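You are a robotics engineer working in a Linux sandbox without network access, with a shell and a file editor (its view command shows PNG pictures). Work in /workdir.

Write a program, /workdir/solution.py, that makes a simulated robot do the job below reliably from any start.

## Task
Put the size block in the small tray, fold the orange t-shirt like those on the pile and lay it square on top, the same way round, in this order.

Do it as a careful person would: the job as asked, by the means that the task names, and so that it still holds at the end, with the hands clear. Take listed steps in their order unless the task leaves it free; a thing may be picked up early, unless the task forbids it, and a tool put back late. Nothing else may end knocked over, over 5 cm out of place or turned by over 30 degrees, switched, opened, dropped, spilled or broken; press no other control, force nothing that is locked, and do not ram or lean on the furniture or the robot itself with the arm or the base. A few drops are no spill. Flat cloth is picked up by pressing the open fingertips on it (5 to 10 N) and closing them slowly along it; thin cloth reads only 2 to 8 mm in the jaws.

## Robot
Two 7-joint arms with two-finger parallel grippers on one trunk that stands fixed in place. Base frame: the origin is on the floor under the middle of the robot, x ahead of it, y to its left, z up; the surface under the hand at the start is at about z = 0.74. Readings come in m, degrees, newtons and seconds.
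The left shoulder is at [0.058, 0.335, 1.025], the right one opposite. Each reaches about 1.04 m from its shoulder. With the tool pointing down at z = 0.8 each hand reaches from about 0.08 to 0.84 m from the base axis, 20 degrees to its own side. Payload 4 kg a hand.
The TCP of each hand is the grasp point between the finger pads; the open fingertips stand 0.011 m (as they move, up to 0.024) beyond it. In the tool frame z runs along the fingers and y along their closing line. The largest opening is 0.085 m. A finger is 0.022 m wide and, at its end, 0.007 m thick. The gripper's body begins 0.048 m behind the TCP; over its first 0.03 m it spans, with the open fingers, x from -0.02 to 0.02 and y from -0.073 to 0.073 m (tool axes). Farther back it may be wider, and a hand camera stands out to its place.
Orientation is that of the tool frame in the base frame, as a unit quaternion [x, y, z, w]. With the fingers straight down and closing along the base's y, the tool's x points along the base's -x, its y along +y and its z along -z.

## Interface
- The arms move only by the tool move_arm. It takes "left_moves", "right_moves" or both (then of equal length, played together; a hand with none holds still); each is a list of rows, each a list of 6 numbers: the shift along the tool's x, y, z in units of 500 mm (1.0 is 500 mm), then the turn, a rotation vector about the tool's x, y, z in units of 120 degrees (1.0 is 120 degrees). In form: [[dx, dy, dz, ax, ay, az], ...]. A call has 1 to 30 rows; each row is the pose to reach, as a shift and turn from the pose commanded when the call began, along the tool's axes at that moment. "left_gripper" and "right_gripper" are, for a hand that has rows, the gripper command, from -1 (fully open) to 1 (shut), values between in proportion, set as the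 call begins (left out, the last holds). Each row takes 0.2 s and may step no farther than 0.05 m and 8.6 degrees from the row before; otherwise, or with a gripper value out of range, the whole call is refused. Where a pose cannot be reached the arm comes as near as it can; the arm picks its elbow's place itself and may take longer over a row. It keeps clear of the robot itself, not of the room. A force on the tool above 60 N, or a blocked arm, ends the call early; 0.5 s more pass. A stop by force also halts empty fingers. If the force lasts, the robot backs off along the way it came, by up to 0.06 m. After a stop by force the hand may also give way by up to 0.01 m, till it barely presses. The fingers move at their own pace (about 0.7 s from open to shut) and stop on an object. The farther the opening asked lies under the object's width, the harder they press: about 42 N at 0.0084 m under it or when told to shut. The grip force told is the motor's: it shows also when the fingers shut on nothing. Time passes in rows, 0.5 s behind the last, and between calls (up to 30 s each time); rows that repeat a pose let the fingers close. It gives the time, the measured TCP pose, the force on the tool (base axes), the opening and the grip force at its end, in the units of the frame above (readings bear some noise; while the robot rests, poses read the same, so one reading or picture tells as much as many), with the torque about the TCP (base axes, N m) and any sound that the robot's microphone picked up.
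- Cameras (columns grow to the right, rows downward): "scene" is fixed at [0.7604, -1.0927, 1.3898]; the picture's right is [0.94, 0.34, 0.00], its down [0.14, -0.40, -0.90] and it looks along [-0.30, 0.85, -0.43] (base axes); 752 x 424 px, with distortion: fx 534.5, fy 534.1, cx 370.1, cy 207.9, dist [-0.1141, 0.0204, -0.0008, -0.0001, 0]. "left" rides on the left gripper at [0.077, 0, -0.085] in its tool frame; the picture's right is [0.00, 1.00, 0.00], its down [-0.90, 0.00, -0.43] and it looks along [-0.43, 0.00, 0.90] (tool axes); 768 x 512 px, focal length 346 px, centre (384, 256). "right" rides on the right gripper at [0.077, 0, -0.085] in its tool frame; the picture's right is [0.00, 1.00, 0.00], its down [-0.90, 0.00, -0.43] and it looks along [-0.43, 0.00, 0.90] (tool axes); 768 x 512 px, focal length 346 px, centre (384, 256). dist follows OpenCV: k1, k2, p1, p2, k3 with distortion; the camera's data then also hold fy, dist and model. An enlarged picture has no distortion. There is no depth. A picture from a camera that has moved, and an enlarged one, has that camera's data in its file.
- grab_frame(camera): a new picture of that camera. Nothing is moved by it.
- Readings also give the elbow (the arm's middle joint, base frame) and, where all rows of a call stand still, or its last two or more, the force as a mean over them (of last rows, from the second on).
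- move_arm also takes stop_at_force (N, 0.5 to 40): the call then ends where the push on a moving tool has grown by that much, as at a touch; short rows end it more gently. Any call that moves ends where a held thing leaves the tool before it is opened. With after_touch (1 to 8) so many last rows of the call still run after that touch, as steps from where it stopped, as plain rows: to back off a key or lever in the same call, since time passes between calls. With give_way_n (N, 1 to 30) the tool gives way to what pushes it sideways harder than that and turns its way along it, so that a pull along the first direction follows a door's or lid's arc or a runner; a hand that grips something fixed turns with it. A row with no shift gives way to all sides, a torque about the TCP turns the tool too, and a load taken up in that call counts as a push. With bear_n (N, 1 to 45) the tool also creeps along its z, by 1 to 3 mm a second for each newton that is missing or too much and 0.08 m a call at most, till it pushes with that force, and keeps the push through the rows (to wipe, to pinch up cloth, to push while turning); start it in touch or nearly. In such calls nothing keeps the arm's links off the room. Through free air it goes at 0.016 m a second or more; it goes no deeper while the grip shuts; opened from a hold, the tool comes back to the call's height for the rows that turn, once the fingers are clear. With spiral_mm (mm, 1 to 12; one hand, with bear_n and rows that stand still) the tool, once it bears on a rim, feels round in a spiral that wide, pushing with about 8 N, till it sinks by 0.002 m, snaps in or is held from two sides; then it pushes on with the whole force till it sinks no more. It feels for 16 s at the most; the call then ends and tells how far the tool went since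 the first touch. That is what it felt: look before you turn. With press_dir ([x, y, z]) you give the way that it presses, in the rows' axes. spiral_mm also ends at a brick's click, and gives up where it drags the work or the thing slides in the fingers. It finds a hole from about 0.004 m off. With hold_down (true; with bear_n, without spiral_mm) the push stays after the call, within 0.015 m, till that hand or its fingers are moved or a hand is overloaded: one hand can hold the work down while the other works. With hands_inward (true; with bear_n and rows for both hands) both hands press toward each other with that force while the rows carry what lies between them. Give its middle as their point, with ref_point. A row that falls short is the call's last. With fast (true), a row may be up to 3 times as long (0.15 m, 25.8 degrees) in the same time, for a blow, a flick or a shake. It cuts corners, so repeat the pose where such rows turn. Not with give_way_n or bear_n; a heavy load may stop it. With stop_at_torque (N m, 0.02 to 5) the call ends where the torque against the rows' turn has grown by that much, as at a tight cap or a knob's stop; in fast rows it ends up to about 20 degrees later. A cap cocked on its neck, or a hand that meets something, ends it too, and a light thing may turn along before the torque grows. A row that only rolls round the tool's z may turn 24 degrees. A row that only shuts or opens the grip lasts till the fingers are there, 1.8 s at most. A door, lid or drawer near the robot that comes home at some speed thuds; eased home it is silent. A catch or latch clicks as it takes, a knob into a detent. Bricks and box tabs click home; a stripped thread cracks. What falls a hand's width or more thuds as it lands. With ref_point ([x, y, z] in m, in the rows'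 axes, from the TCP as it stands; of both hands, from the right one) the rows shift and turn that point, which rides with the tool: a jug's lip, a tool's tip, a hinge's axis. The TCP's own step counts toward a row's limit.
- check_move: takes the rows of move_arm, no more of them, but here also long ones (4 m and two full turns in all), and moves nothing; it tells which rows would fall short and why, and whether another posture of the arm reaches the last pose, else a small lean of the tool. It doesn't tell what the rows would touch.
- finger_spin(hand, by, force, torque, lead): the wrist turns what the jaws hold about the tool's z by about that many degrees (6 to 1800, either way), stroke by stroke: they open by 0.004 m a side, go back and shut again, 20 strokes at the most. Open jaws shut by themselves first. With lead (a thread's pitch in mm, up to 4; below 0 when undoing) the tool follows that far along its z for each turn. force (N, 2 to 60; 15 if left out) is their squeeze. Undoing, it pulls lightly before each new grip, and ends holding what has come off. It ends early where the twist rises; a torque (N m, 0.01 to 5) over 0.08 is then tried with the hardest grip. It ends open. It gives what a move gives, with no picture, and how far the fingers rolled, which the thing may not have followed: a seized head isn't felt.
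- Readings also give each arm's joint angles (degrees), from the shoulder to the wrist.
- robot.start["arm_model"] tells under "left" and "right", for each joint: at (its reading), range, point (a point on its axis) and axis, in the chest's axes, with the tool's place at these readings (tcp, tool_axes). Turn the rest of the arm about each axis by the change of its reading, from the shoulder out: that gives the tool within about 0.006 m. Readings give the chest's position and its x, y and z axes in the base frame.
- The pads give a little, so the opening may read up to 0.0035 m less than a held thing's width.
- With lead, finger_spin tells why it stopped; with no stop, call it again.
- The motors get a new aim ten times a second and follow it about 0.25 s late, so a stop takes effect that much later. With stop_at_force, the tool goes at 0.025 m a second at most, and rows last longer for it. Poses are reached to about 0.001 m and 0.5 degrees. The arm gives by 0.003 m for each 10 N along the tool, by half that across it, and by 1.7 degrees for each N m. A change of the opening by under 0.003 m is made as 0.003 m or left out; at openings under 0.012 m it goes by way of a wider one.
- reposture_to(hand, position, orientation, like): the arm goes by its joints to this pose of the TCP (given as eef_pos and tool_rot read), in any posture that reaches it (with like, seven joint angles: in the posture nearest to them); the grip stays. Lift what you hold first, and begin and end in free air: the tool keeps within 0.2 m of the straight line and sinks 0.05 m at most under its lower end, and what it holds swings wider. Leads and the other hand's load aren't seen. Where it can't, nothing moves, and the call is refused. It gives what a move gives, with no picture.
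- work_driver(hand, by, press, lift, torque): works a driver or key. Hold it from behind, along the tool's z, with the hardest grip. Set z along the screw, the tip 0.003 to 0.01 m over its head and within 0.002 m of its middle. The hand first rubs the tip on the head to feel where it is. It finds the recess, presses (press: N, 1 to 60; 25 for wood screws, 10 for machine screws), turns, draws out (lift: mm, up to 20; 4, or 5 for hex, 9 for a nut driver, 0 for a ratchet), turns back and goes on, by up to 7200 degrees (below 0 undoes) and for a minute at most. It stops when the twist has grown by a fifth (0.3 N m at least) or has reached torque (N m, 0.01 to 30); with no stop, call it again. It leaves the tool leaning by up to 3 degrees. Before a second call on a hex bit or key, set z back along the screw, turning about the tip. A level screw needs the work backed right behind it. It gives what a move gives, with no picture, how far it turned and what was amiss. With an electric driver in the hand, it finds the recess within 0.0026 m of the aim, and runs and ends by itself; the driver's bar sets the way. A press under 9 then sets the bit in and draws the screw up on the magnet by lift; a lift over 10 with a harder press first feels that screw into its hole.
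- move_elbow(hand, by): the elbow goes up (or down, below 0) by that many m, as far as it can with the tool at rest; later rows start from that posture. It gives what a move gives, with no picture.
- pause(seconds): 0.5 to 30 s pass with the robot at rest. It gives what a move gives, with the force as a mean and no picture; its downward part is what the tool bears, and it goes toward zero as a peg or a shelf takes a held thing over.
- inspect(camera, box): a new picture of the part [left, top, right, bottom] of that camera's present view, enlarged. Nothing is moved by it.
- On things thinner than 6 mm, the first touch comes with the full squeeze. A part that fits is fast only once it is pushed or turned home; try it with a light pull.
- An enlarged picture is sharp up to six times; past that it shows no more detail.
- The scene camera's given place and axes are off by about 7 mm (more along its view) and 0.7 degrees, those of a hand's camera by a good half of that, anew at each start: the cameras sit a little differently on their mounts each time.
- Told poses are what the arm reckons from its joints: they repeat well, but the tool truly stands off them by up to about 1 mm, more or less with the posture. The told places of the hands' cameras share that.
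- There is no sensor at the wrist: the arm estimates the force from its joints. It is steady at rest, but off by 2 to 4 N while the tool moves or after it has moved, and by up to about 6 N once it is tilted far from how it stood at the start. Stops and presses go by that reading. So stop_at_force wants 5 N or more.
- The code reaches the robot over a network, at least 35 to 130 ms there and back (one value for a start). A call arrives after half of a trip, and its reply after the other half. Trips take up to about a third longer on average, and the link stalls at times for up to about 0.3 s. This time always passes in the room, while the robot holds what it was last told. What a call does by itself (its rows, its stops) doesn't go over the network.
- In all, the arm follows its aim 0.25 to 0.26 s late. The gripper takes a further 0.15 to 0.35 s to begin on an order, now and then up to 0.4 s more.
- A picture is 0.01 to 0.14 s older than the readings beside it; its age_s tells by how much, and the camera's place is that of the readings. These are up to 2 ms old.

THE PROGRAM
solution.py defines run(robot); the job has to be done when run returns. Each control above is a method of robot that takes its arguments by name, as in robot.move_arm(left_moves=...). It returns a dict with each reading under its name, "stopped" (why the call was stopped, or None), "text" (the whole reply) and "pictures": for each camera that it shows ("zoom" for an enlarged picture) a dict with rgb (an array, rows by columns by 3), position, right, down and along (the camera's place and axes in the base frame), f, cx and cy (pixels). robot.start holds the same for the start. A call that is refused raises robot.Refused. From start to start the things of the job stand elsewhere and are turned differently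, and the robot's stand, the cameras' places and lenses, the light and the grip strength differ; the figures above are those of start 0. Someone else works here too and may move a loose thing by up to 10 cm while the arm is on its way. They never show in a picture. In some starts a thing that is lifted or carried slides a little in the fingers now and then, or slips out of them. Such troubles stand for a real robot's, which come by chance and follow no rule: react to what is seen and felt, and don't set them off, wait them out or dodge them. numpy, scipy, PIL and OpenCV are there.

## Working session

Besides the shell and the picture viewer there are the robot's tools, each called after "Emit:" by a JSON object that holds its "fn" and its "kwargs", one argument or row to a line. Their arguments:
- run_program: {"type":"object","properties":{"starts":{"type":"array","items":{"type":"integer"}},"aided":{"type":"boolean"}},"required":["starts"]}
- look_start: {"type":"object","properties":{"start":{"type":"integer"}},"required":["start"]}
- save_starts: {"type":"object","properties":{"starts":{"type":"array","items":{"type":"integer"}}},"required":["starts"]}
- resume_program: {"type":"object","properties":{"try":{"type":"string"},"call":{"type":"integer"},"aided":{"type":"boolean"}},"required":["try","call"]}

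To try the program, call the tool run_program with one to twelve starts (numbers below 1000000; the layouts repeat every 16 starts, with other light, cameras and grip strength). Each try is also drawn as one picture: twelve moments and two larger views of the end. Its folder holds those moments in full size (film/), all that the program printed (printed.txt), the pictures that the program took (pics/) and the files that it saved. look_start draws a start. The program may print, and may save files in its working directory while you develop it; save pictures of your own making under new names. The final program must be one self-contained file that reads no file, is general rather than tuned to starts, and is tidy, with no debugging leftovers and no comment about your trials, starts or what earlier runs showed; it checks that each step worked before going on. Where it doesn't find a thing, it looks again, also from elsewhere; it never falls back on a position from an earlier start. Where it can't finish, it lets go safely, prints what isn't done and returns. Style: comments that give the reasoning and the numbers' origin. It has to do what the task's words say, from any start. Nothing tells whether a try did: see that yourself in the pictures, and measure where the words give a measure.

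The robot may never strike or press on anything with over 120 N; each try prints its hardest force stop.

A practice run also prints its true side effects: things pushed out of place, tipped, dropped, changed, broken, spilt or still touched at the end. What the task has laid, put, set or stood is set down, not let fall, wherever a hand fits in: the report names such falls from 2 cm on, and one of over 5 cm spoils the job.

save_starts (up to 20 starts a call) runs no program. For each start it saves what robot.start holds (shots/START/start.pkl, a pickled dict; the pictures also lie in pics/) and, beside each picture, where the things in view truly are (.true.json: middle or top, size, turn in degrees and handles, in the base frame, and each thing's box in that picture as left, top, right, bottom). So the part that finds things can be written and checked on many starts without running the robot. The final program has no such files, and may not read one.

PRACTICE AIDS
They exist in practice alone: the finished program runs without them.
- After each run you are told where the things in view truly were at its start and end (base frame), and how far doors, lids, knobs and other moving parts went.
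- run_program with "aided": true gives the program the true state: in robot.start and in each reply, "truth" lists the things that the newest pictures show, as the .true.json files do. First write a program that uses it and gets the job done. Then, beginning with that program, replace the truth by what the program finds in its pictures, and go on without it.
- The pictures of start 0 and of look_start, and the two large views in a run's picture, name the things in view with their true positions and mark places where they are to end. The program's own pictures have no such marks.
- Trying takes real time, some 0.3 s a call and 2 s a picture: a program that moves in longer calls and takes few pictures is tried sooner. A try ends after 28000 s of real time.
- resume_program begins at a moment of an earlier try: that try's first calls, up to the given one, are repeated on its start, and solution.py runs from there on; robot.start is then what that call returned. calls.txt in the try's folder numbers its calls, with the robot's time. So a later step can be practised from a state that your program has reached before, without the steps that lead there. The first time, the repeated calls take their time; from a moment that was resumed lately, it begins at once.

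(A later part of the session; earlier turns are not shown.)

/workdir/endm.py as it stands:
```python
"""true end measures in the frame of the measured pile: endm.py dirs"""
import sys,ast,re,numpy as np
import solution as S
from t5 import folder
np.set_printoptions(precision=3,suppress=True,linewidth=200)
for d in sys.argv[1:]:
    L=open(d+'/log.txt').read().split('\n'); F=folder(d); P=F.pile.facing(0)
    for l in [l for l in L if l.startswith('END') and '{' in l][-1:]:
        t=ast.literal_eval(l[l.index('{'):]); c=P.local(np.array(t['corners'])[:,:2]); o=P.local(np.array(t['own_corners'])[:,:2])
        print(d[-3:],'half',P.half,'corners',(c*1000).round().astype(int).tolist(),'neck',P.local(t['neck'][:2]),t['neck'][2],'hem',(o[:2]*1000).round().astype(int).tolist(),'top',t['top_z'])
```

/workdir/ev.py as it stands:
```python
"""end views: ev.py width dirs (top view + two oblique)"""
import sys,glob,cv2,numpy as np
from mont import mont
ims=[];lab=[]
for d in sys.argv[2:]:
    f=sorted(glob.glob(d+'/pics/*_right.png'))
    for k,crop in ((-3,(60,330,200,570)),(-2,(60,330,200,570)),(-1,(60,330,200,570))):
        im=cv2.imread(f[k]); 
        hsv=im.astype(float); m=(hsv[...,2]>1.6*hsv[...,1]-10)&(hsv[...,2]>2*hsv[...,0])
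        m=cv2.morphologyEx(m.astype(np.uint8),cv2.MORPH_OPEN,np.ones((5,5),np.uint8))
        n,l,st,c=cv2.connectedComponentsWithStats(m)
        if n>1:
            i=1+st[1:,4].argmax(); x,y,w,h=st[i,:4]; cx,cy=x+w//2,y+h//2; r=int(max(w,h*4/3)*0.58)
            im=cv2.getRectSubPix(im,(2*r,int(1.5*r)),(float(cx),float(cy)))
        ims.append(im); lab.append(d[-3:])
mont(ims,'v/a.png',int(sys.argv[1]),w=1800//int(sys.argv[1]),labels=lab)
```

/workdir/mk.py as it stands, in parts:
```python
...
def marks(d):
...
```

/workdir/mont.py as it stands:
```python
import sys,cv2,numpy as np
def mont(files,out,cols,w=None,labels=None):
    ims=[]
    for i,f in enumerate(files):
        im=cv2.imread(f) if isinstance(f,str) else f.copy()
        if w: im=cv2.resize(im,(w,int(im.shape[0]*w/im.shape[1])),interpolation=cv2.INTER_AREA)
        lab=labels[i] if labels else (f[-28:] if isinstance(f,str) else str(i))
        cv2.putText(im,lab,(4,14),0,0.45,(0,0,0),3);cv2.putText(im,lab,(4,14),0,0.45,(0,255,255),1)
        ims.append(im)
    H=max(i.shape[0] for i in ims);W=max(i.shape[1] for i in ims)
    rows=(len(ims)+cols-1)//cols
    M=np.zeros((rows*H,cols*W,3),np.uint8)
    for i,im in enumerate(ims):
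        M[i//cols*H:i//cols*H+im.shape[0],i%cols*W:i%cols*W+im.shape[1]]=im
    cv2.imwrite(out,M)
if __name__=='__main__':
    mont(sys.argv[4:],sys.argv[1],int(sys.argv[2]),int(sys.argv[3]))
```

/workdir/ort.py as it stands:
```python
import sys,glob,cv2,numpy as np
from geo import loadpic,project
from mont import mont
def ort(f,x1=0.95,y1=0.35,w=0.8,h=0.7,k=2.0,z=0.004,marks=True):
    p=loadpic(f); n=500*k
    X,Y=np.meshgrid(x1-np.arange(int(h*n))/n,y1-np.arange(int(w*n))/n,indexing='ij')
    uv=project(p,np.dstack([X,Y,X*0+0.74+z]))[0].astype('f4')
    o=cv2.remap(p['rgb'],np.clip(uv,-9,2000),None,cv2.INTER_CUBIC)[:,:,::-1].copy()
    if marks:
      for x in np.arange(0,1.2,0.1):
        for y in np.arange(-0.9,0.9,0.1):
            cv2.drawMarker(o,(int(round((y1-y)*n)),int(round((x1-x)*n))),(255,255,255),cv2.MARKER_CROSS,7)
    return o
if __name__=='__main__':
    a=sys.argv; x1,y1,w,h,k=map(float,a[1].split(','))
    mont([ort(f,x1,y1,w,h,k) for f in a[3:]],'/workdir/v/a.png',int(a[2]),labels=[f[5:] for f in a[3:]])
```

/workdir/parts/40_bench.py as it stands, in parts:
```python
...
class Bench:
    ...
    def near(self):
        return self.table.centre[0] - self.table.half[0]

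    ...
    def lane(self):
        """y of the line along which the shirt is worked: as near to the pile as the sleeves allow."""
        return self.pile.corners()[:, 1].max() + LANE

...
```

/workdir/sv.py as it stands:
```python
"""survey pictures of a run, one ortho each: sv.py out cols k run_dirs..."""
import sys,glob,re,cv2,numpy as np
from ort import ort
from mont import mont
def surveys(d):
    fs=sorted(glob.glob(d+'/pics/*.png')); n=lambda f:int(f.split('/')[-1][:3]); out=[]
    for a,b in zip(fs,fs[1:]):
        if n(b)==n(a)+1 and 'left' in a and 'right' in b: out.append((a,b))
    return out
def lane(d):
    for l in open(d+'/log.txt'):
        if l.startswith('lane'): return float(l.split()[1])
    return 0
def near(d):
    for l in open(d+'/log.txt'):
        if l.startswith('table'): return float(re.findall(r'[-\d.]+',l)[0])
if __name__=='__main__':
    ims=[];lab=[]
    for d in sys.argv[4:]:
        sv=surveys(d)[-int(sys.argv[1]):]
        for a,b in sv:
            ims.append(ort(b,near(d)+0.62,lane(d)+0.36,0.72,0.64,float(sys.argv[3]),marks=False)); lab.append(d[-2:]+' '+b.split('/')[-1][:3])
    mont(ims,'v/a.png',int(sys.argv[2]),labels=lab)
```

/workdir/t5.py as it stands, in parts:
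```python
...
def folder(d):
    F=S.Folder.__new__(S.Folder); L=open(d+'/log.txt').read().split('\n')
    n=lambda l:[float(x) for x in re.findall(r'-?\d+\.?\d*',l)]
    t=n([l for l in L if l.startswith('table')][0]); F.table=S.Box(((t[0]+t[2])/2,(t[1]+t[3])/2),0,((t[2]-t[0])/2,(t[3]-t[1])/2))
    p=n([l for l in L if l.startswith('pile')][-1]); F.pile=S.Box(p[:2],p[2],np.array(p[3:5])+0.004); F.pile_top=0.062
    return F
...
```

Emit:
{"fn": "run_program", "kwargs": {
  "starts": [132,133,134,135,136,137,138,139,140,141,142,143],
  "aided": true
}}

```text
start 132: the program ran to its end; ended at 1058 s after 560 calls; force stops 0; side effects: none; picture: runs/031_start132/film.png
truly, at the start (base frame, m): size block middle [0.534, -0.34, 0.811], turned -69.0 degrees; tee dish top [0.57, 0.349, 0.744], turned 17.0 degrees; orange t-shirt middle [0.488, 0.038, 0.773], its own corners (two of the hem, then the upper outer ends) [[0.464, -0.008, 0.775], [0.453, 0.015, 0.741], [0.493, 0.078, 0.741], [0.518, -0.078, 0.751]], the middle of its top edge [0.551, 0.035, 0.742], 17% lying open; folded orange t-shirt middle [0.558, -0.332, 0.792], turned -77.0 degrees; folded orange t-shirt middle [0.564, -0.332, 0.771], turned -76.0 degrees; small tray middle [0.57, 0.349, 0.748], turned 17.0 degrees; folded orange t-shirt middle [0.569, -0.325, 0.75], turned -79.0 degrees
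truly, at the end (base frame, m): size block middle [0.567, 0.353, 0.753], turned -64.0 degrees; tee dish top [0.568, 0.349, 0.744], turned 16.0 degrees; orange t-shirt middle [0.551, -0.337, 0.813], its own corners (two of the hem, then the upper outer ends) [[0.605, -0.282, 0.811], [0.632, -0.365, 0.811], [0.577, -0.364, 0.815], [0.59, -0.26, 0.812]], the middle of its top edge [0.685, -0.318, 0.794], 31% lying open; folded orange t-shirt middle [0.558, -0.332, 0.792], turned -77.0 degrees; folded orange t-shirt middle [0.564, -0.332, 0.771], turned -76.0 degrees; folded orange t-shirt middle [0.569, -0.325, 0.75], turned -79.0 degrees
Trying again: the shirt does not lie square on the pile.

start 133: the program ran to its end; ended at 647 s after 332 calls; force stops 0; side effects: none; picture: runs/031_start133/film.png
truly, at the start (base frame, m): size block middle [0.57, -0.514, 0.811], turned -88.0 degrees; tee dish top [0.678, 0.17, 0.744], turned -1.0 degrees; orange t-shirt middle [0.669, -0.149, 0.773], its own corners (two of the hem, then the upper outer ends) [[0.631, -0.183, 0.775], [0.629, -0.158, 0.741], [0.689, -0.113, 0.741], [0.656, -0.268, 0.751]], the middle of its top edge [0.727, -0.174, 0.742], 17% lying open; small tray middle [0.678, 0.17, 0.748], turned -1.0 degrees; folded orange t-shirt middle [0.596, -0.514, 0.792], turned -96.0 degrees; folded orange t-shirt middle [0.598, -0.525, 0.771], turned -95.0 degrees; folded orange t-shirt middle [0.604, -0.521, 0.75], turned -98.0 degrees
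truly, at the end (base frame, m): size block middle [0.68, 0.166, 0.753], turned -91.0 degrees; tee dish top [0.678, 0.167, 0.744], turned -1.0 degrees; orange t-shirt middle [0.593, -0.516, 0.814], its own corners (two of the hem, then the upper outer ends) [[0.658, -0.482, 0.816], [0.646, -0.567, 0.813], [0.651, -0.532, 0.803], [0.669, -0.536, 0.81]], the middle of its top edge [0.724, -0.532, 0.787], 31% lying open; folded orange t-shirt middle [0.596, -0.514, 0.792], turned -96.0 degrees; folded orange t-shirt middle [0.598, -0.525, 0.771], turned -95.0 degrees; folded orange t-shirt middle [0.604, -0.521, 0.75], turned -98.0 degrees

start 134: the program ran to its end; ended at 556 s after 307 calls; force stops 0; side effects: none; picture: runs/031_start134/film.png
truly, at the start (base frame, m): size block middle [0.57, -0.316, 0.811], turned -66.0 degrees; tee dish top [0.505, 0.349, 0.744], turned 20.0 degrees; orange t-shirt middle [0.481, -0.01, 0.773], its own corners (two of the hem, then the upper outer ends) [[0.447, -0.049, 0.775], [0.442, -0.025, 0.741], [0.495, 0.028, 0.741], [0.483, -0.13, 0.751]], the middle of its top edge [0.541, -0.028, 0.742], 18% lying open; folded orange t-shirt middle [0.594, -0.306, 0.792], turned -74.0 degrees; folded orange t-shirt middle [0.6, -0.307, 0.771], turned -73.0 degrees; small tray middle [0.505, 0.349, 0.748], turned 20.0 degrees; folded orange t-shirt middle [0.604, -0.299, 0.75], turned -76.0 degrees
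truly, at the end (base frame, m): size block middle [0.509, 0.351, 0.753], turned -71.0 degrees; tee dish top [0.508, 0.349, 0.744], turned 20.0 degrees; orange t-shirt middle [0.585, -0.311, 0.814], its own corners (two of the hem, then the upper outer ends) [[0.631, -0.238, 0.809], [0.64, -0.351, 0.817], [0.625, -0.29, 0.805], [0.657, -0.284, 0.803]], the middle of its top edge [0.717, -0.301, 0.804], 31% lying open; folded orange t-shirt middle [0.594, -0.306, 0.792], turned -74.0 degrees; folded orange t-shirt middle [0.6, -0.307, 0.771], turned -73.0 degrees; folded orange t-shirt middle [0.604, -0.299, 0.75], turned -76.0 degrees

start 135: the program ran to its end; ended at 1384 s after 737 calls; force stops 0; side effects: none; picture: runs/031_start135/film.png
truly, at the start (base frame, m): size block middle [0.661, -0.444, 0.811], turned -85.0 degrees; tee dish top [0.5, 0.166, 0.744], turned 16.0 degrees; orange t-shirt middle [0.592, -0.001, 0.773], its own corners (two of the hem, then the upper outer ends) [[0.567, -0.046, 0.775], [0.557, -0.023, 0.741], [0.598, 0.039, 0.741], [0.62, -0.118, 0.751]], the middle of its top edge [0.655, -0.005, 0.742], 18% lying open; small tray middle [0.5, 0.166, 0.748], turned 16.0 degrees; folded orange t-shirt middle [0.686, -0.442, 0.792], turned -93.0 degrees; folded orange t-shirt middle [0.688, -0.45, 0.771], turned -92.0 degrees; folded orange t-shirt middle [0.694, -0.447, 0.75], turned -94.0 degrees
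truly, at the end (base frame, m): size block middle [0.501, 0.167, 0.753], turned -75.0 degrees; tee dish top [0.5, 0.165, 0.744], turned 15.0 degrees; orange t-shirt middle [0.684, -0.441, 0.814], its own corners (two of the hem, then the upper outer ends) [[0.745, -0.416, 0.808], [0.735, -0.496, 0.811], [0.723, -0.484, 0.816], [0.751, -0.389, 0.804]], the middle of its top edge [0.819, -0.442, 0.783], 31% lying open; folded orange t-shirt middle [0.686, -0.442, 0.792], turned -93.0 degrees; folded orange t-shirt middle [0.688, -0.45, 0.771], turned -92.0 degrees; folded orange t-shirt middle [0.694, -0.447, 0.75], turned -94.0 degrees
Trying again: the folded shirt has not the size of the pile.
Trying again: the shirt does not lie square on the pile.

start 136: the program ran to its end; ended at 603 s after 320 calls; force stops 0; side effects: none; picture: runs/031_start136/film.png
truly, at the start (base frame, m): size block middle [0.461, -0.421, 0.811], turned -98.0 degrees; tee dish top [0.396, 0.263, 0.744], turned 2.0 degrees; orange t-shirt middle [0.496, -0.068, 0.773], its own corners (two of the hem, then the upper outer ends) [[0.457, -0.102, 0.775], [0.455, -0.077, 0.741], [0.515, -0.032, 0.741], [0.481, -0.187, 0.751]], the middle of its top edge [0.553, -0.094, 0.742], 17% lying open; folded orange t-shirt middle [0.486, -0.425, 0.792], turned -105.0 degrees; small tray middle [0.396, 0.263, 0.748], turned 2.0 degrees; folded orange t-shirt middle [0.487, -0.438, 0.771], turned -104.0 degrees; folded orange t-shirt middle [0.494, -0.432, 0.75], turned -107.0 degrees
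truly, at the end (base frame, m): size block middle [0.394, 0.258, 0.753], turned 1.0 degrees; tee dish top [0.396, 0.259, 0.744], turned 0.0 degrees; orange t-shirt middle [0.477, -0.432, 0.815], its own corners (two of the hem, then the upper outer ends) [[0.582, -0.396, 0.805], [0.535, -0.474, 0.808], [0.507, -0.492, 0.815], [0.541, -0.486, 0.82]], the middle of its top edge [0.596, -0.469, 0.803], 29% lying open; folded orange t-shirt middle [0.486, -0.425, 0.792], turned -105.0 degrees; folded orange t-shirt middle [0.487, -0.438, 0.771], turned -104.0 degrees; folded orange t-shirt middle [0.494, -0.432, 0.75], turned -107.0 degrees

start 137: the program ran to its end; ended at 2206 s after 1089 calls; force stops 0; side effects: none; picture: runs/031_start137/film.png
truly, at the start (base frame, m): size block middle [0.515, -0.54, 0.811], turned -72.0 degrees; tee dish top [0.365, 0.067, 0.744], turned 23.0 degrees; orange t-shirt middle [0.426, -0.18, 0.773], its own corners (two of the hem, then the upper outer ends) [[0.41, -0.229, 0.775], [0.396, -0.208, 0.741], [0.425, -0.139, 0.741], [0.474, -0.29, 0.751]], the middle of its top edge [0.489, -0.173, 0.742], 17% lying open; small tray middle [0.365, 0.067, 0.748], turned 23.0 degrees; folded orange t-shirt middle [0.54, -0.532, 0.792], turned -80.0 degrees; folded orange t-shirt middle [0.547, -0.533, 0.771], turned -79.0 degrees; folded orange t-shirt middle [0.551, -0.526, 0.75], turned -81.0 degrees
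truly, at the end (base frame, m): size block middle [0.368, 0.061, 0.753], turned -65.0 degrees; tee dish top [0.366, 0.064, 0.744], turned 23.0 degrees; orange t-shirt middle [0.53, -0.54, 0.815], its own corners (two of the hem, then the upper outer ends) [[0.588, -0.482, 0.81], [0.599, -0.626, 0.805], [0.578, -0.617, 0.822], [0.586, -0.549, 0.806]], the middle of its top edge [0.66, -0.531, 0.804], 30% lying open; folded orange t-shirt middle [0.54, -0.532, 0.792], turned -80.0 degrees; folded orange t-shirt middle [0.547, -0.533, 0.771], turned -79.0 degrees; folded orange t-shirt middle [0.551, -0.526, 0.75], turned -81.0 degrees
Trying again: the shirt does not lie square on the pile.
Trying again: the shirt does not lie square on the pile.
Trying again: a pinch took no cloth.

start 138: the program ran to its end; ended at 719 s after 383 calls; force stops 0; side effects: none; picture: runs/031_start138/film.png
truly, at the start (base frame, m): size block middle [0.568, -0.42, 0.811], turned -97.0 degrees; tee dish top [0.475, 0.221, 0.744], turned 27.0 degrees; orange t-shirt middle [0.501, -0.061, 0.773], its own corners (two of the hem, then the upper outer ends) [[0.473, -0.104, 0.775], [0.465, -0.081, 0.741], [0.509, -0.021, 0.741], [0.521, -0.179, 0.751]], the middle of its top edge [0.564, -0.069, 0.742], 18% lying open; folded orange t-shirt middle [0.593, -0.424, 0.792], turned -105.0 degrees; folded orange t-shirt middle [0.594, -0.438, 0.771], turned -103.0 degrees; small tray middle [0.475, 0.221, 0.748], turned 27.0 degrees; folded orange t-shirt middle [0.601, -0.431, 0.75], turned -106.0 degrees
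truly, at the end (base frame, m): size block middle [0.481, 0.215, 0.753], turned -62.0 degrees; tee dish top [0.479, 0.22, 0.744], turned 27.0 degrees; orange t-shirt middle [0.589, -0.425, 0.814], its own corners (two of the hem, then the upper outer ends) [[0.672, -0.402, 0.811], [0.631, -0.475, 0.812], [0.598, -0.487, 0.811], [0.648, -0.46, 0.822]], the middle of its top edge [0.711, -0.465, 0.8], 30% lying open; folded orange t-shirt middle [0.594, -0.424, 0.792], turned -105.0 degrees; folded orange t-shirt middle [0.594, -0.439, 0.771], turned -103.0 degrees; folded orange t-shirt middle [0.601, -0.432, 0.75], turned -106.0 degrees

start 139: the program ran to its end; ended at 929 s after 512 calls; force stops 0; side effects: none; picture: runs/031_start139/film.png
truly, at the start (base frame, m): size block middle [0.563, -0.338, 0.811], turned -88.0 degrees; tee dish top [0.601, 0.315, 0.744], turned 30.0 degrees; orange t-shirt middle [0.538, -0.094, 0.773], its own corners (two of the hem, then the upper outer ends) [[0.515, -0.14, 0.775], [0.503, -0.118, 0.741], [0.542, -0.054, 0.741], [0.57, -0.21, 0.751]], the middle of its top edge [0.601, -0.096, 0.742], 18% lying open; folded orange t-shirt middle [0.589, -0.337, 0.792], turned -96.0 degrees; folded orange t-shirt middle [0.591, -0.348, 0.771], turned -95.0 degrees; folded orange t-shirt middle [0.597, -0.345, 0.75], turned -97.0 degrees; small tray middle [0.601, 0.315, 0.748], turned 30.0 degrees
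truly, at the end (base frame, m): size block middle [0.604, 0.31, 0.753], turned -61.0 degrees; tee dish top [0.602, 0.311, 0.744], turned 30.0 degrees; orange t-shirt middle [0.579, -0.325, 0.814], its own corners (two of the hem, then the upper outer ends) [[0.633, -0.259, 0.812], [0.627, -0.366, 0.809], [0.631, -0.396, 0.812], [0.636, -0.333, 0.803]], the middle of its top edge [0.716, -0.323, 0.795], 30% lying open; folded orange t-shirt middle [0.591, -0.326, 0.792], turned -88.0 degrees; folded orange t-shirt middle [0.587, -0.329, 0.771], turned -91.0 degrees; folded orange t-shirt middle [0.593, -0.325, 0.75], turned -94.0 degrees
Trying again: the folded shirt has not the size of the pile.

start 140: the program ran to its end; ended at 2176 s after 1125 calls; force stops 0; side effects: none; picture: runs/031_start140/film.png
truly, at the start (base frame, m): size block middle [0.591, -0.412, 0.811], turned -106.0 degrees; tee dish top [0.607, 0.243, 0.744], turned 5.0 degrees; orange t-shirt middle [0.711, -0.076, 0.773], its own corners (two of the hem, then the upper outer ends) [[0.67, -0.107, 0.775], [0.67, -0.082, 0.741], [0.733, -0.042, 0.741], [0.689, -0.194, 0.751]], the middle of its top edge [0.767, -0.106, 0.742], 17% lying open; folded orange t-shirt middle [0.615, -0.42, 0.792], turned -114.0 degrees; folded orange t-shirt middle [0.615, -0.426, 0.771], turned -113.0 degrees; folded orange t-shirt middle [0.622, -0.421, 0.75], turned -116.0 degrees; small tray middle [0.607, 0.243, 0.748], turned 5.0 degrees
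truly, at the end (base frame, m): size block middle [0.605, 0.243, 0.753], turned 2.0 degrees; tee dish top [0.606, 0.242, 0.744], turned 5.0 degrees; orange t-shirt middle [0.615, -0.418, 0.813], its own corners (two of the hem, then the upper outer ends) [[0.702, -0.38, 0.817], [0.602, -0.552, 0.77], [0.638, -0.473, 0.808], [0.69, -0.439, 0.803]], the middle of its top edge [0.723, -0.485, 0.8], 32% lying open; folded orange t-shirt middle [0.615, -0.42, 0.792], turned -114.0 degrees; folded orange t-shirt middle [0.615, -0.426, 0.771], turned -113.0 degrees; folded orange t-shirt middle [0.622, -0.421, 0.75], turned -116.0 degrees
Trying again: a move was cut short (stopped in row 25 (right hand): the held thing left the tool; the commanded pose is now the measured one).
Trying again: the folded shirt has not the size of the pile.
Trying again: the folded shirt has not the size of the pile.
Trying again: the front of the shirt is not in the middle.
Stopped: the shirt does not lie square on the pile.
Not done: the shirt is not folded neatly onto the pile.

start 141: the program ran to its end; ended at 593 s after 331 calls; force stops 0; side effects: none; picture: runs/031_start141/film.png
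truly, at the start (base frame, m): size block middle [0.531, -0.399, 0.811], turned -74.0 degrees; tee dish top [0.478, 0.226, 0.744], turned -11.0 degrees; orange t-shirt middle [0.529, -0.011, 0.773], its own corners (two of the hem, then the upper outer ends) [[0.51, -0.058, 0.775], [0.497, -0.037, 0.741], [0.53, 0.03, 0.741], [0.57, -0.123, 0.751]], the middle of its top edge [0.592, -0.007, 0.742], 17% lying open; folded orange t-shirt middle [0.556, -0.392, 0.792], turned -81.0 degrees; folded orange t-shirt middle [0.563, -0.393, 0.771], turned -80.0 degrees; folded orange t-shirt middle [0.567, -0.386, 0.75], turned -83.0 degrees; small tray middle [0.478, 0.226, 0.748], turned -11.0 degrees
truly, at the end (base frame, m): size block middle [0.474, 0.226, 0.753], turned -9.0 degrees; tee dish top [0.477, 0.226, 0.744], turned -10.0 degrees; orange t-shirt middle [0.549, -0.396, 0.815], its own corners (two of the hem, then the upper outer ends) [[0.592, -0.339, 0.809], [0.586, -0.442, 0.808], [0.601, -0.451, 0.803], [0.631, -0.385, 0.803]], the middle of its top edge [0.684, -0.386, 0.795], 31% lying open; folded orange t-shirt middle [0.557, -0.393, 0.792], turned -81.0 degrees; folded orange t-shirt middle [0.563, -0.394, 0.771], turned -80.0 degrees; folded orange t-shirt middle [0.568, -0.387, 0.75], turned -83.0 degrees
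Trying again: a move was cut short (stopped in row 3 (right hand): the held thing left the tool; the commanded pose is now the measured one).

start 142: the program ran to its end; ended at 561 s after 310 calls; force stops 0; side effects: none; picture: runs/031_start142/film.png
truly, at the start (base frame, m): size block middle [0.687, -0.393, 0.811], turned -67.0 degrees; tee dish top [0.591, 0.211, 0.744], turned 7.0 degrees; orange t-shirt middle [0.666, -0.119, 0.773], its own corners (two of the hem, then the upper outer ends) [[0.632, -0.158, 0.775], [0.627, -0.133, 0.741], [0.681, -0.081, 0.741], [0.667, -0.239, 0.751]], the middle of its top edge [0.726, -0.137, 0.742], 18% lying open; small tray middle [0.591, 0.211, 0.748], turned 7.0 degrees; folded orange t-shirt middle [0.711, -0.384, 0.792], turned -75.0 degrees; folded orange t-shirt middle [0.717, -0.385, 0.771], turned -74.0 degrees; folded orange t-shirt middle [0.721, -0.377, 0.75], turned -76.0 degrees
truly, at the end (base frame, m): size block middle [0.594, 0.223, 0.753], turned 3.0 degrees; tee dish top [0.593, 0.223, 0.744], turned 6.0 degrees; orange t-shirt middle [0.709, -0.391, 0.815], its own corners (two of the hem, then the upper outer ends) [[0.756, -0.336, 0.808], [0.772, -0.421, 0.805], [0.76, -0.373, 0.803], [0.782, -0.388, 0.812]], the middle of its top edge [0.838, -0.358, 0.789], 30% lying open; folded orange t-shirt middle [0.711, -0.384, 0.792], turned -75.0 degrees; folded orange t-shirt middle [0.717, -0.385, 0.771], turned -73.0 degrees; folded orange t-shirt middle [0.721, -0.377, 0.75], turned -76.0 degrees

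start 143: the program ran to its end; ended at 992 s after 527 calls; force stops 0; side effects: none; picture: runs/031_start143/film.png
truly, at the start (base frame, m): size block middle [0.629, -0.484, 0.811], turned -74.0 degrees; tee dish top [0.568, 0.302, 0.744], turned -32.0 degrees; orange t-shirt middle [0.584, -0.053, 0.773], its own corners (two of the hem, then the upper outer ends) [[0.544, -0.085, 0.775], [0.543, -0.06, 0.741], [0.606, -0.018, 0.741], [0.563, -0.171, 0.751]], the middle of its top edge [0.64, -0.082, 0.742], 18% lying open; small tray middle [0.568, 0.302, 0.748], turned -32.0 degrees; folded orange t-shirt middle [0.654, -0.477, 0.792], turned -82.0 degrees; folded orange t-shirt middle [0.66, -0.477, 0.771], turned -81.0 degrees; folded orange t-shirt middle [0.665, -0.471, 0.75], turned -83.0 degrees
truly, at the end (base frame, m): size block middle [0.566, 0.306, 0.753], turned -32.0 degrees; tee dish top [0.569, 0.304, 0.744], turned -33.0 degrees; orange t-shirt middle [0.647, -0.48, 0.814], its own corners (two of the hem, then the upper outer ends) [[0.705, -0.442, 0.813], [0.714, -0.508, 0.807], [0.705, -0.506, 0.811], [0.69, -0.49, 0.808]], the middle of its top edge [0.779, -0.459, 0.795], 31% lying open; folded orange t-shirt middle [0.654, -0.477, 0.792], turned -82.0 degrees; folded orange t-shirt middle [0.66, -0.477, 0.771], turned -81.0 degrees; folded orange t-shirt middle [0.665, -0.471, 0.75], turned -83.0 degrees
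Trying again: the folded shirt has not the size of the pile.
```

```bash
cd /workdir && python endm.py runs/031_start*; for s in 132 133 134 135 136 137 138 139 140 141 142 143; do echo == $s; grep -E '^(SMOOTH|trouble|CREASE|STRIP|BUNDLE|END)' runs/031_start$s/log.txt | sed -E 's/ truth .*//; s/\{.name.*//; s/ \{.left.*//; s/(\.[0-9]{3})[0-9]+/\1/g' | tr '\n' ';' | sed -E 's/;(BUNDLE|END|trouble)/\n   \1/g; s/;SMOOTH/ S/g; s/;CREASE/ C/g'; echo; done; python ev.py 9 runs/031_start*
```

```text
132 half [0.116 0.106] corners [[-120, 100], [-120, -105], [106, -110], [122, 99]] neck [ 0.129 -0.01 ] 0.794 hem [[57, 42], [67, -45]] top 0.831
133 half [0.116 0.106] corners [[-122, -89], [115, -112], [115, 118], [-109, 97]] neck [0.132 0.   ] 0.787 hem [[60, 42], [59, -44]] top 0.834
134 half [0.117 0.106] corners [[-122, 92], [-115, -95], [114, -121], [117, 117]] neck [ 0.122 -0.024] 0.804 hem [[54, 58], [35, -53]] top 0.836
135 half [0.118 0.107] corners [[-116, 98], [-120, -93], [137, -97], [120, 121]] neck [0.132 0.013] 0.783 hem [[57, 34], [52, -47]] top 0.836
136 half [0.115 0.105] corners [[-115, -92], [106, -118], [117, 96], [-114, 93]] neck [ 0.12 -0.01] 0.803 hem [[86, 56], [62, -32]] top 0.833
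137 half [0.118 0.107] corners [[-119, 97], [-121, -96], [111, -115], [111, 102]] neck [ 0.12  -0.016] 0.804 hem [[56, 44], [45, -100]] top 0.837
138 half [0.118 0.107] corners [[-117, -93], [123, -105], [116, 106], [-116, 97]] neck [ 0.124 -0.007] 0.8 hem [[70, 44], [50, -38]] top 0.833
139 half [0.119 0.105] corners [[-118, 96], [-123, -92], [125, -98], [112, 114]] neck [0.129 0.005] 0.795 hem [[46, 68], [40, -39]] top 0.833
140 half [0.118 0.107] corners [[-116, -93], [112, -118], [115, 127], [-110, 100]] neck [ 0.127 -0.012] 0.8 hem [[64, 74], [46, -124]] top 0.835
141 half [0.117 0.106] corners [[-114, 100], [-118, -100], [118, -114], [114, 113]] neck [ 0.129 -0.007] 0.795 hem [[44, 51], [25, -51]] top 0.838
142 half [0.117 0.106] corners [[-115, 90], [-114, -92], [109, -115], [133, 93]] neck [ 0.132 -0.003] 0.789 hem [[58, 37], [53, -49]] top 0.833
143 half [0.118 0.107] corners [[-120, 95], [-113, -104], [113, -110], [121, 106]] neck [0.126 0.005] 0.795 hem [[55, 31], [56, -36]] top 0.838
== 132
SMOOTH ['right'] C left -0.004 C right -0.000;STRIP [0.574 0.086] -0.175 [0.455 0.188] out 0.009 0.227
   BUNDLE [0.728 0.092] -1.433 fit [0.244 0.197] extent [0.256 0.201] out [-0.001 -0.003] [0.011 0.001] fill 0.899 print 1248 [0.124 0.006]
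   END 1076 [0.006 0.004] [-0.008  0.001] [0.019 0.001] 
   trouble the shirt does not lie square on the pile C left 0.008 C right 0.003;STRIP [0.573 0.08 ] -3.398 [0.464 0.198] out 0.018 0.231
   BUNDLE [0.708 0.072] -2.911 fit [0.223 0.204] extent [0.244 0.207] out [-0.002 -0.002] [0.019 0.001] fill 0.892 print 1117 [0.11  0.015]
   END 946 [-0.014  0.005] [-0.006 -0.013] [0.01  0.003] ;
== 133
SMOOTH ['left'] C left -0.003 C right -0.000;STRIP [ 0.627 -0.09 ] 0.254 [0.462 0.191] out 0.011 0.230
   BUNDLE [ 0.782 -0.09 ] 2.576 fit [0.249 0.19 ] extent [0.257 0.194] out [-0.001 -0.003] [0.006 0.002] fill 0.946 print 1199 [0.116 0.015]
   END 1066 [-0.007  0.007] [-0.009 -0.013] [0.008 0.013] ;
== 134
SMOOTH ['left', 'right'] C left 0.001 C right -0.003;STRIP [0.567 0.118] 3.596 [0.456 0.196] out 0.011 0.229
   BUNDLE [0.712 0.129] 7.084 fit [0.237 0.191] extent [0.256 0.199] out [-0.002 -0.002] [0.018 0.006] fill 0.869 print 1147 [0.121 0.   ]
   END 1079 [-0.001 -0.012] [-0.014 -0.012] [0.013 0.01 ] ;
== 135
SMOOTH ['right'] C left 0.000 C right -0.000;STRIP [ 0.691 -0.032] -5.314 [0.461 0.189] out 0.015 0.232
   BUNDLE [ 0.859 -0.047] -1.635 fit [0.258 0.19 ] extent [0.275 0.194] out [-0.004 -0.001] [0.012 0.002] fill 0.901 print 1181 [0.142 0.002]
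   trouble the folded shirt has not the size of the pile S ['right'] C left 0.015 C right 0.009;STRIP [ 0.683 -0.035] -5.651 [0.469 0.204] out 0.014 0.235
   BUNDLE [ 0.827 -0.06 ] -7.948 fit [0.241 0.21 ] extent [0.257 0.214] out [-0.003 -0.001] [0.013 0.002] fill 0.896 print 1264 [0.112 0.004]
   END 978 [-0.009 -0.008] [-0.006 -0.021] [0.019 0.003] 
   trouble the shirt does not lie square on the pile C left 0.009 C right -0.007;STRIP [ 0.681 -0.026] -0.200 [0.469 0.187] out 0.014 0.240
   BUNDLE [ 0.839 -0.024] 3.826 fit [0.242 0.198] extent [0.256 0.211] out [-0.001 -0.01 ] [0.013 0.003] fill 0.866 print 1144 [ 0.116 -0.001]
   END 1033 [-0.004  0.004] [-0.008 -0.001] [0.017 0.011] ;
== 136
SMOOTH ['left', 'right'] C left 0.003 C right -0.003;STRIP [ 0.521 -0.001] -2.970 [0.447 0.186] out 0.010 0.221
   BUNDLE [ 0.659 -0.007] -4.198 fit [0.231 0.184] extent [0.246 0.188] out [-0.002 -0.002] [0.013 0.002] fill 0.911 print 1392 [0.11  0.006]
   END 1033 [-0.012 -0.005] [-0.008 -0.012] [ 0.006 -0.005] ;
== 137
SMOOTH ['right'] C left 0.005 C right -0.007;STRIP [ 0.529 -0.119] -5.236 [0.461 0.196] out 0.009 0.231
   BUNDLE [ 0.674 -0.141] -9.274 fit [0.238 0.201] extent [0.259 0.204] out [-0.002 -0.002] [0.019 0.001] fill 0.876 print 1266 [0.116 0.012]
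   END 1101 [0.005 0.004] [-0.003 -0.003] [0.021 0.009] 
   trouble the shirt does not lie square on the pile C left 0.001 C right 0.012;STRIP [ 0.519 -0.121] -0.209 [0.466 0.206] out 0.009 0.235
   BUNDLE [ 0.672 -0.122] 0.123 fit [0.244 0.204] extent [0.26  0.214] out [-0.003 -0.006] [0.012 0.004] fill 0.885 print 1123 [0.102 0.009]
   END 1099 [-0.012  0.002] [-0.004 -0.011] [0.018 0.005] 
   trouble the shirt does not lie square on the pile
   trouble a pinch took no cloth S ['left', 'right'] S ['right'] C left 0.004 C right -0.002;STRIP [ 0.532 -0.097] 1.588 [0.46  0.194] out 0.012 0.234
   BUNDLE [ 0.681 -0.088] 1.629 fit [0.237 0.204] extent [0.25  0.208] out [-0.002 -0.003] [0.011 0.001] fill 0.893 print 1250 [ 0.112 -0.003]
   END 1067 [-0.009  0.002] [-0.01  -0.009] [0.011 0.005] ;
== 138
SMOOTH ['left', 'right'] S ['right'] S ['left'] C left 0.001 C right 0.000;STRIP [ 0.518 -0.001] 1.064 [0.461 0.194] out 0.008 0.232
   BUNDLE [0.656 0.005] 1.618 fit [0.237 0.195] extent [0.245 0.199] out [-0.002 -0.001] [0.006 0.002] fill 0.916 print 1322 [ 0.114 -0.004]
   END 1033 [-0.007 -0.002] [-0.006 -0.003] [0.011 0.005] ;
== 139
CREASE left 0.002 C right -0.000;STRIP [0.628 0.074] -0.726 [0.464 0.189] out 0.009 0.234
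   BUNDLE [0.796 0.077] -1.503 fit [0.255 0.19 ] extent [0.27  0.211] out [-0.001 -0.019] [0.015 0.001] fill 0.845 print 1326 [0.136 0.009]
   trouble the folded shirt has not the size of the pile C left -5.974e-05 C right 0.006;STRIP [0.628 0.058] 0.804 [0.463 0.19 ] out 0.011 0.233
   BUNDLE [0.776 0.062] -0.372 fit [0.243 0.195] extent [0.261 0.2  ] out [-0.001 -0.002] [0.017 0.003] fill 0.896 print 1410 [0.126 0.004]
   END 1047 [0.002 0.003] [-0.01   0.001] [0.015 0.009] ;
== 140
trouble a move was cut short (stopped in row 25 (right hand): the held thing left the tool; the commanded pose is now the measured one) S ['left'] C left -0.004 C right 0.006;STRIP [0.681 0.012] -0.311 [0.463 0.192] out 0.009 0.230
   BUNDLE [0.833 0.013] 0.364 fit [0.242 0.192] extent [0.266 0.197] out [-0.002 -0.003] [0.021 0.002] fill 0.877 print 1415 [0.127 0.014]
   trouble the folded shirt has not the size of the pile S ['left'] C left 0.009 C right 0.014;STRIP [0.689 0.032] 0.490 [0.453 0.224] out 0.018 0.229
   BUNDLE [0.841 0.033] -1.990 fit [0.237 0.232] extent [0.271 0.255] out [-0.002 -0.02 ] [0.032 0.003] fill 0.791 print 1208 [0.133 0.005]
   trouble the folded shirt has not the size of the pile S ['left'] C left -0.002 C right 0.003;STRIP [0.687 0.018] -1.682 [0.45  0.199] out 0.017 0.228
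   BUNDLE [0.836 0.003] 1.105 fit [0.237 0.225] extent [0.254 0.229] out [-0.003 -0.003] [0.013 0.001] fill 0.843 print 1316 [0.121 0.029]
   trouble the front of the shirt is not in the middle S ['left'] C left -0.001 C right 0.007;STRIP [0.682 0.034] -1.229 [0.459 0.196] out 0.009 0.229
   BUNDLE [0.829 0.034] -1.628 fit [0.234 0.206] extent [0.249 0.209] out [-0.001 -0.001] [0.014 0.002] fill 0.893 print 1298 [ 0.115 -0.001]
   END 1082 [-0.006  0.001] [-0.005 -0.018] [0.009 0.021] ;
== 141
trouble a move was cut short (stopped in row 3 (right hand): the held thing left the tool; the commanded pose is now the measured one) C left -7.300e-05 C right 0.003;STRIP [0.524 0.017] -3.246 [0.458 0.204] out 0.012 0.230
   BUNDLE [0.675 0.01 ] -3.693 fit [0.241 0.2  ] extent [0.261 0.214] out [-0.001 -0.012] [0.019 0.002] fill 0.859 print 1080 [0.124 0.008]
   END 1003 [0.003 0.002] [-0.009 -0.007] [0.016 0.013] ;
== 142
SMOOTH ['left', 'right'] S ['left'] C left 0.003 C right 0.000;STRIP [0.681 0.05 ] -4.208 [0.462 0.189] out 0.014 0.232
   BUNDLE [0.834 0.034] -3.846 fit [0.248 0.192] extent [0.26  0.198] out [-0.001 -0.004] [0.011 0.002] fill 0.907 print 1241 [0.118 0.009]
   END 1093 [-0.001 -0.002] [-0.004 -0.016] [0.011 0.001] ;
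== 143
CREASE left 0.007 C right -0.000;STRIP [ 0.587 -0.055] -6.454 [0.461 0.21 ] out 0.012 0.232
   BUNDLE [ 0.736 -0.075] -8.534 fit [0.242 0.214] extent [0.267 0.222] out [-0.002 -0.002] [0.024 0.006] fill 0.855 print 1153 [ 0.128 -0.005]
   trouble the folded shirt has not the size of the pile C left 0.005 C right 0.001;STRIP [ 0.564 -0.051] 0.222 [0.451 0.192] out 0.015 0.225
   BUNDLE [ 0.709 -0.049] -1.381 fit [0.238 0.2  ] extent [0.255 0.205] out [-0.004 -0.003] [0.013 0.003] fill 0.881 print 1476 [0.108 0.007]
   END 1056 [-0.007  0.001] [-0.01  -0.007] [0.011 0.007] ;
```

View /workdir/v/a.png

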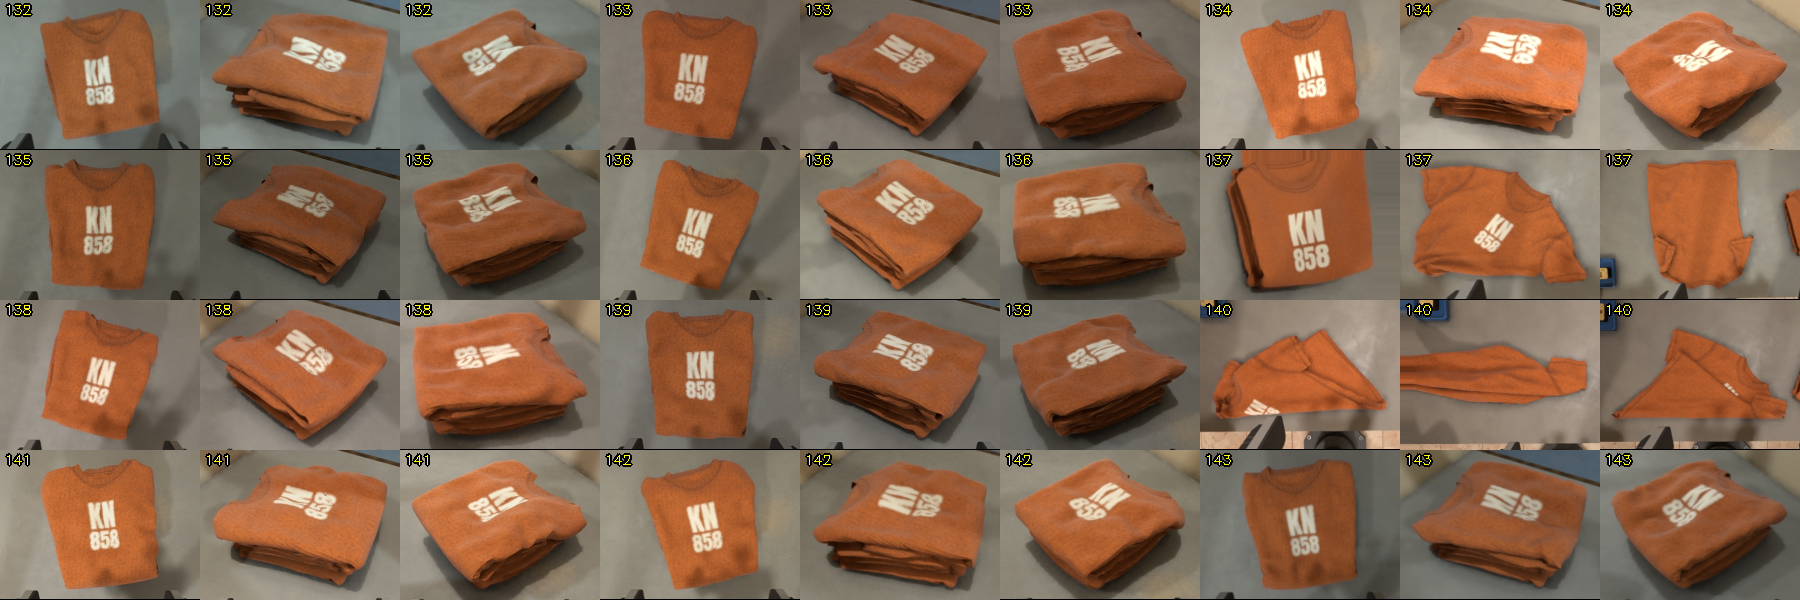

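```bash
cd /workdir && sed -i "s#f=sorted(glob.glob(d+'/pics/\*_right.png'))#f=sorted(glob.glob(d+'/pics/*_right.png'),key=lambda f:int(f.split('/')[-1].split('_')[0]))#" ev.py && cat > sb.py <<'E'
"""flat, strip, bundle and end of each round"""
import sys,re
from mk import *
from t5 import folder
ims=[];lab=[]
for d in sys.argv[2:]:
    M=marks(d); F=folder(d); x=max(near(d)+0.03,0.25); y=lane(d); flat=None
    for l,a,b in M:
        if l.startswith('SHIRT'): flat=b or a
        if l.startswith('STRIP'):
            ims.append(ort(flat,x+0.52,y+0.29,0.58,0.58,1.0,marks=False)); lab.append(d[-3:])
            ims.append(ort(b or a,x+0.52,y+0.16,0.32,0.58,1.0,marks=False)); lab.append('')
        if l.startswith('BUNDLE'):
            ims.append(ort(b or a,x+0.68,y+0.16,0.32,0.58,1.0,0.015,marks=False)); lab.append('')
rows=[np.hstack(ims[i:i+3]) for i in range(0,len(ims),3)]
mont(rows,'v/a.png',3,labels=lab[::3])
E
python sb.py 3 runs/031_start* && echo ok
```

```text
ok
```

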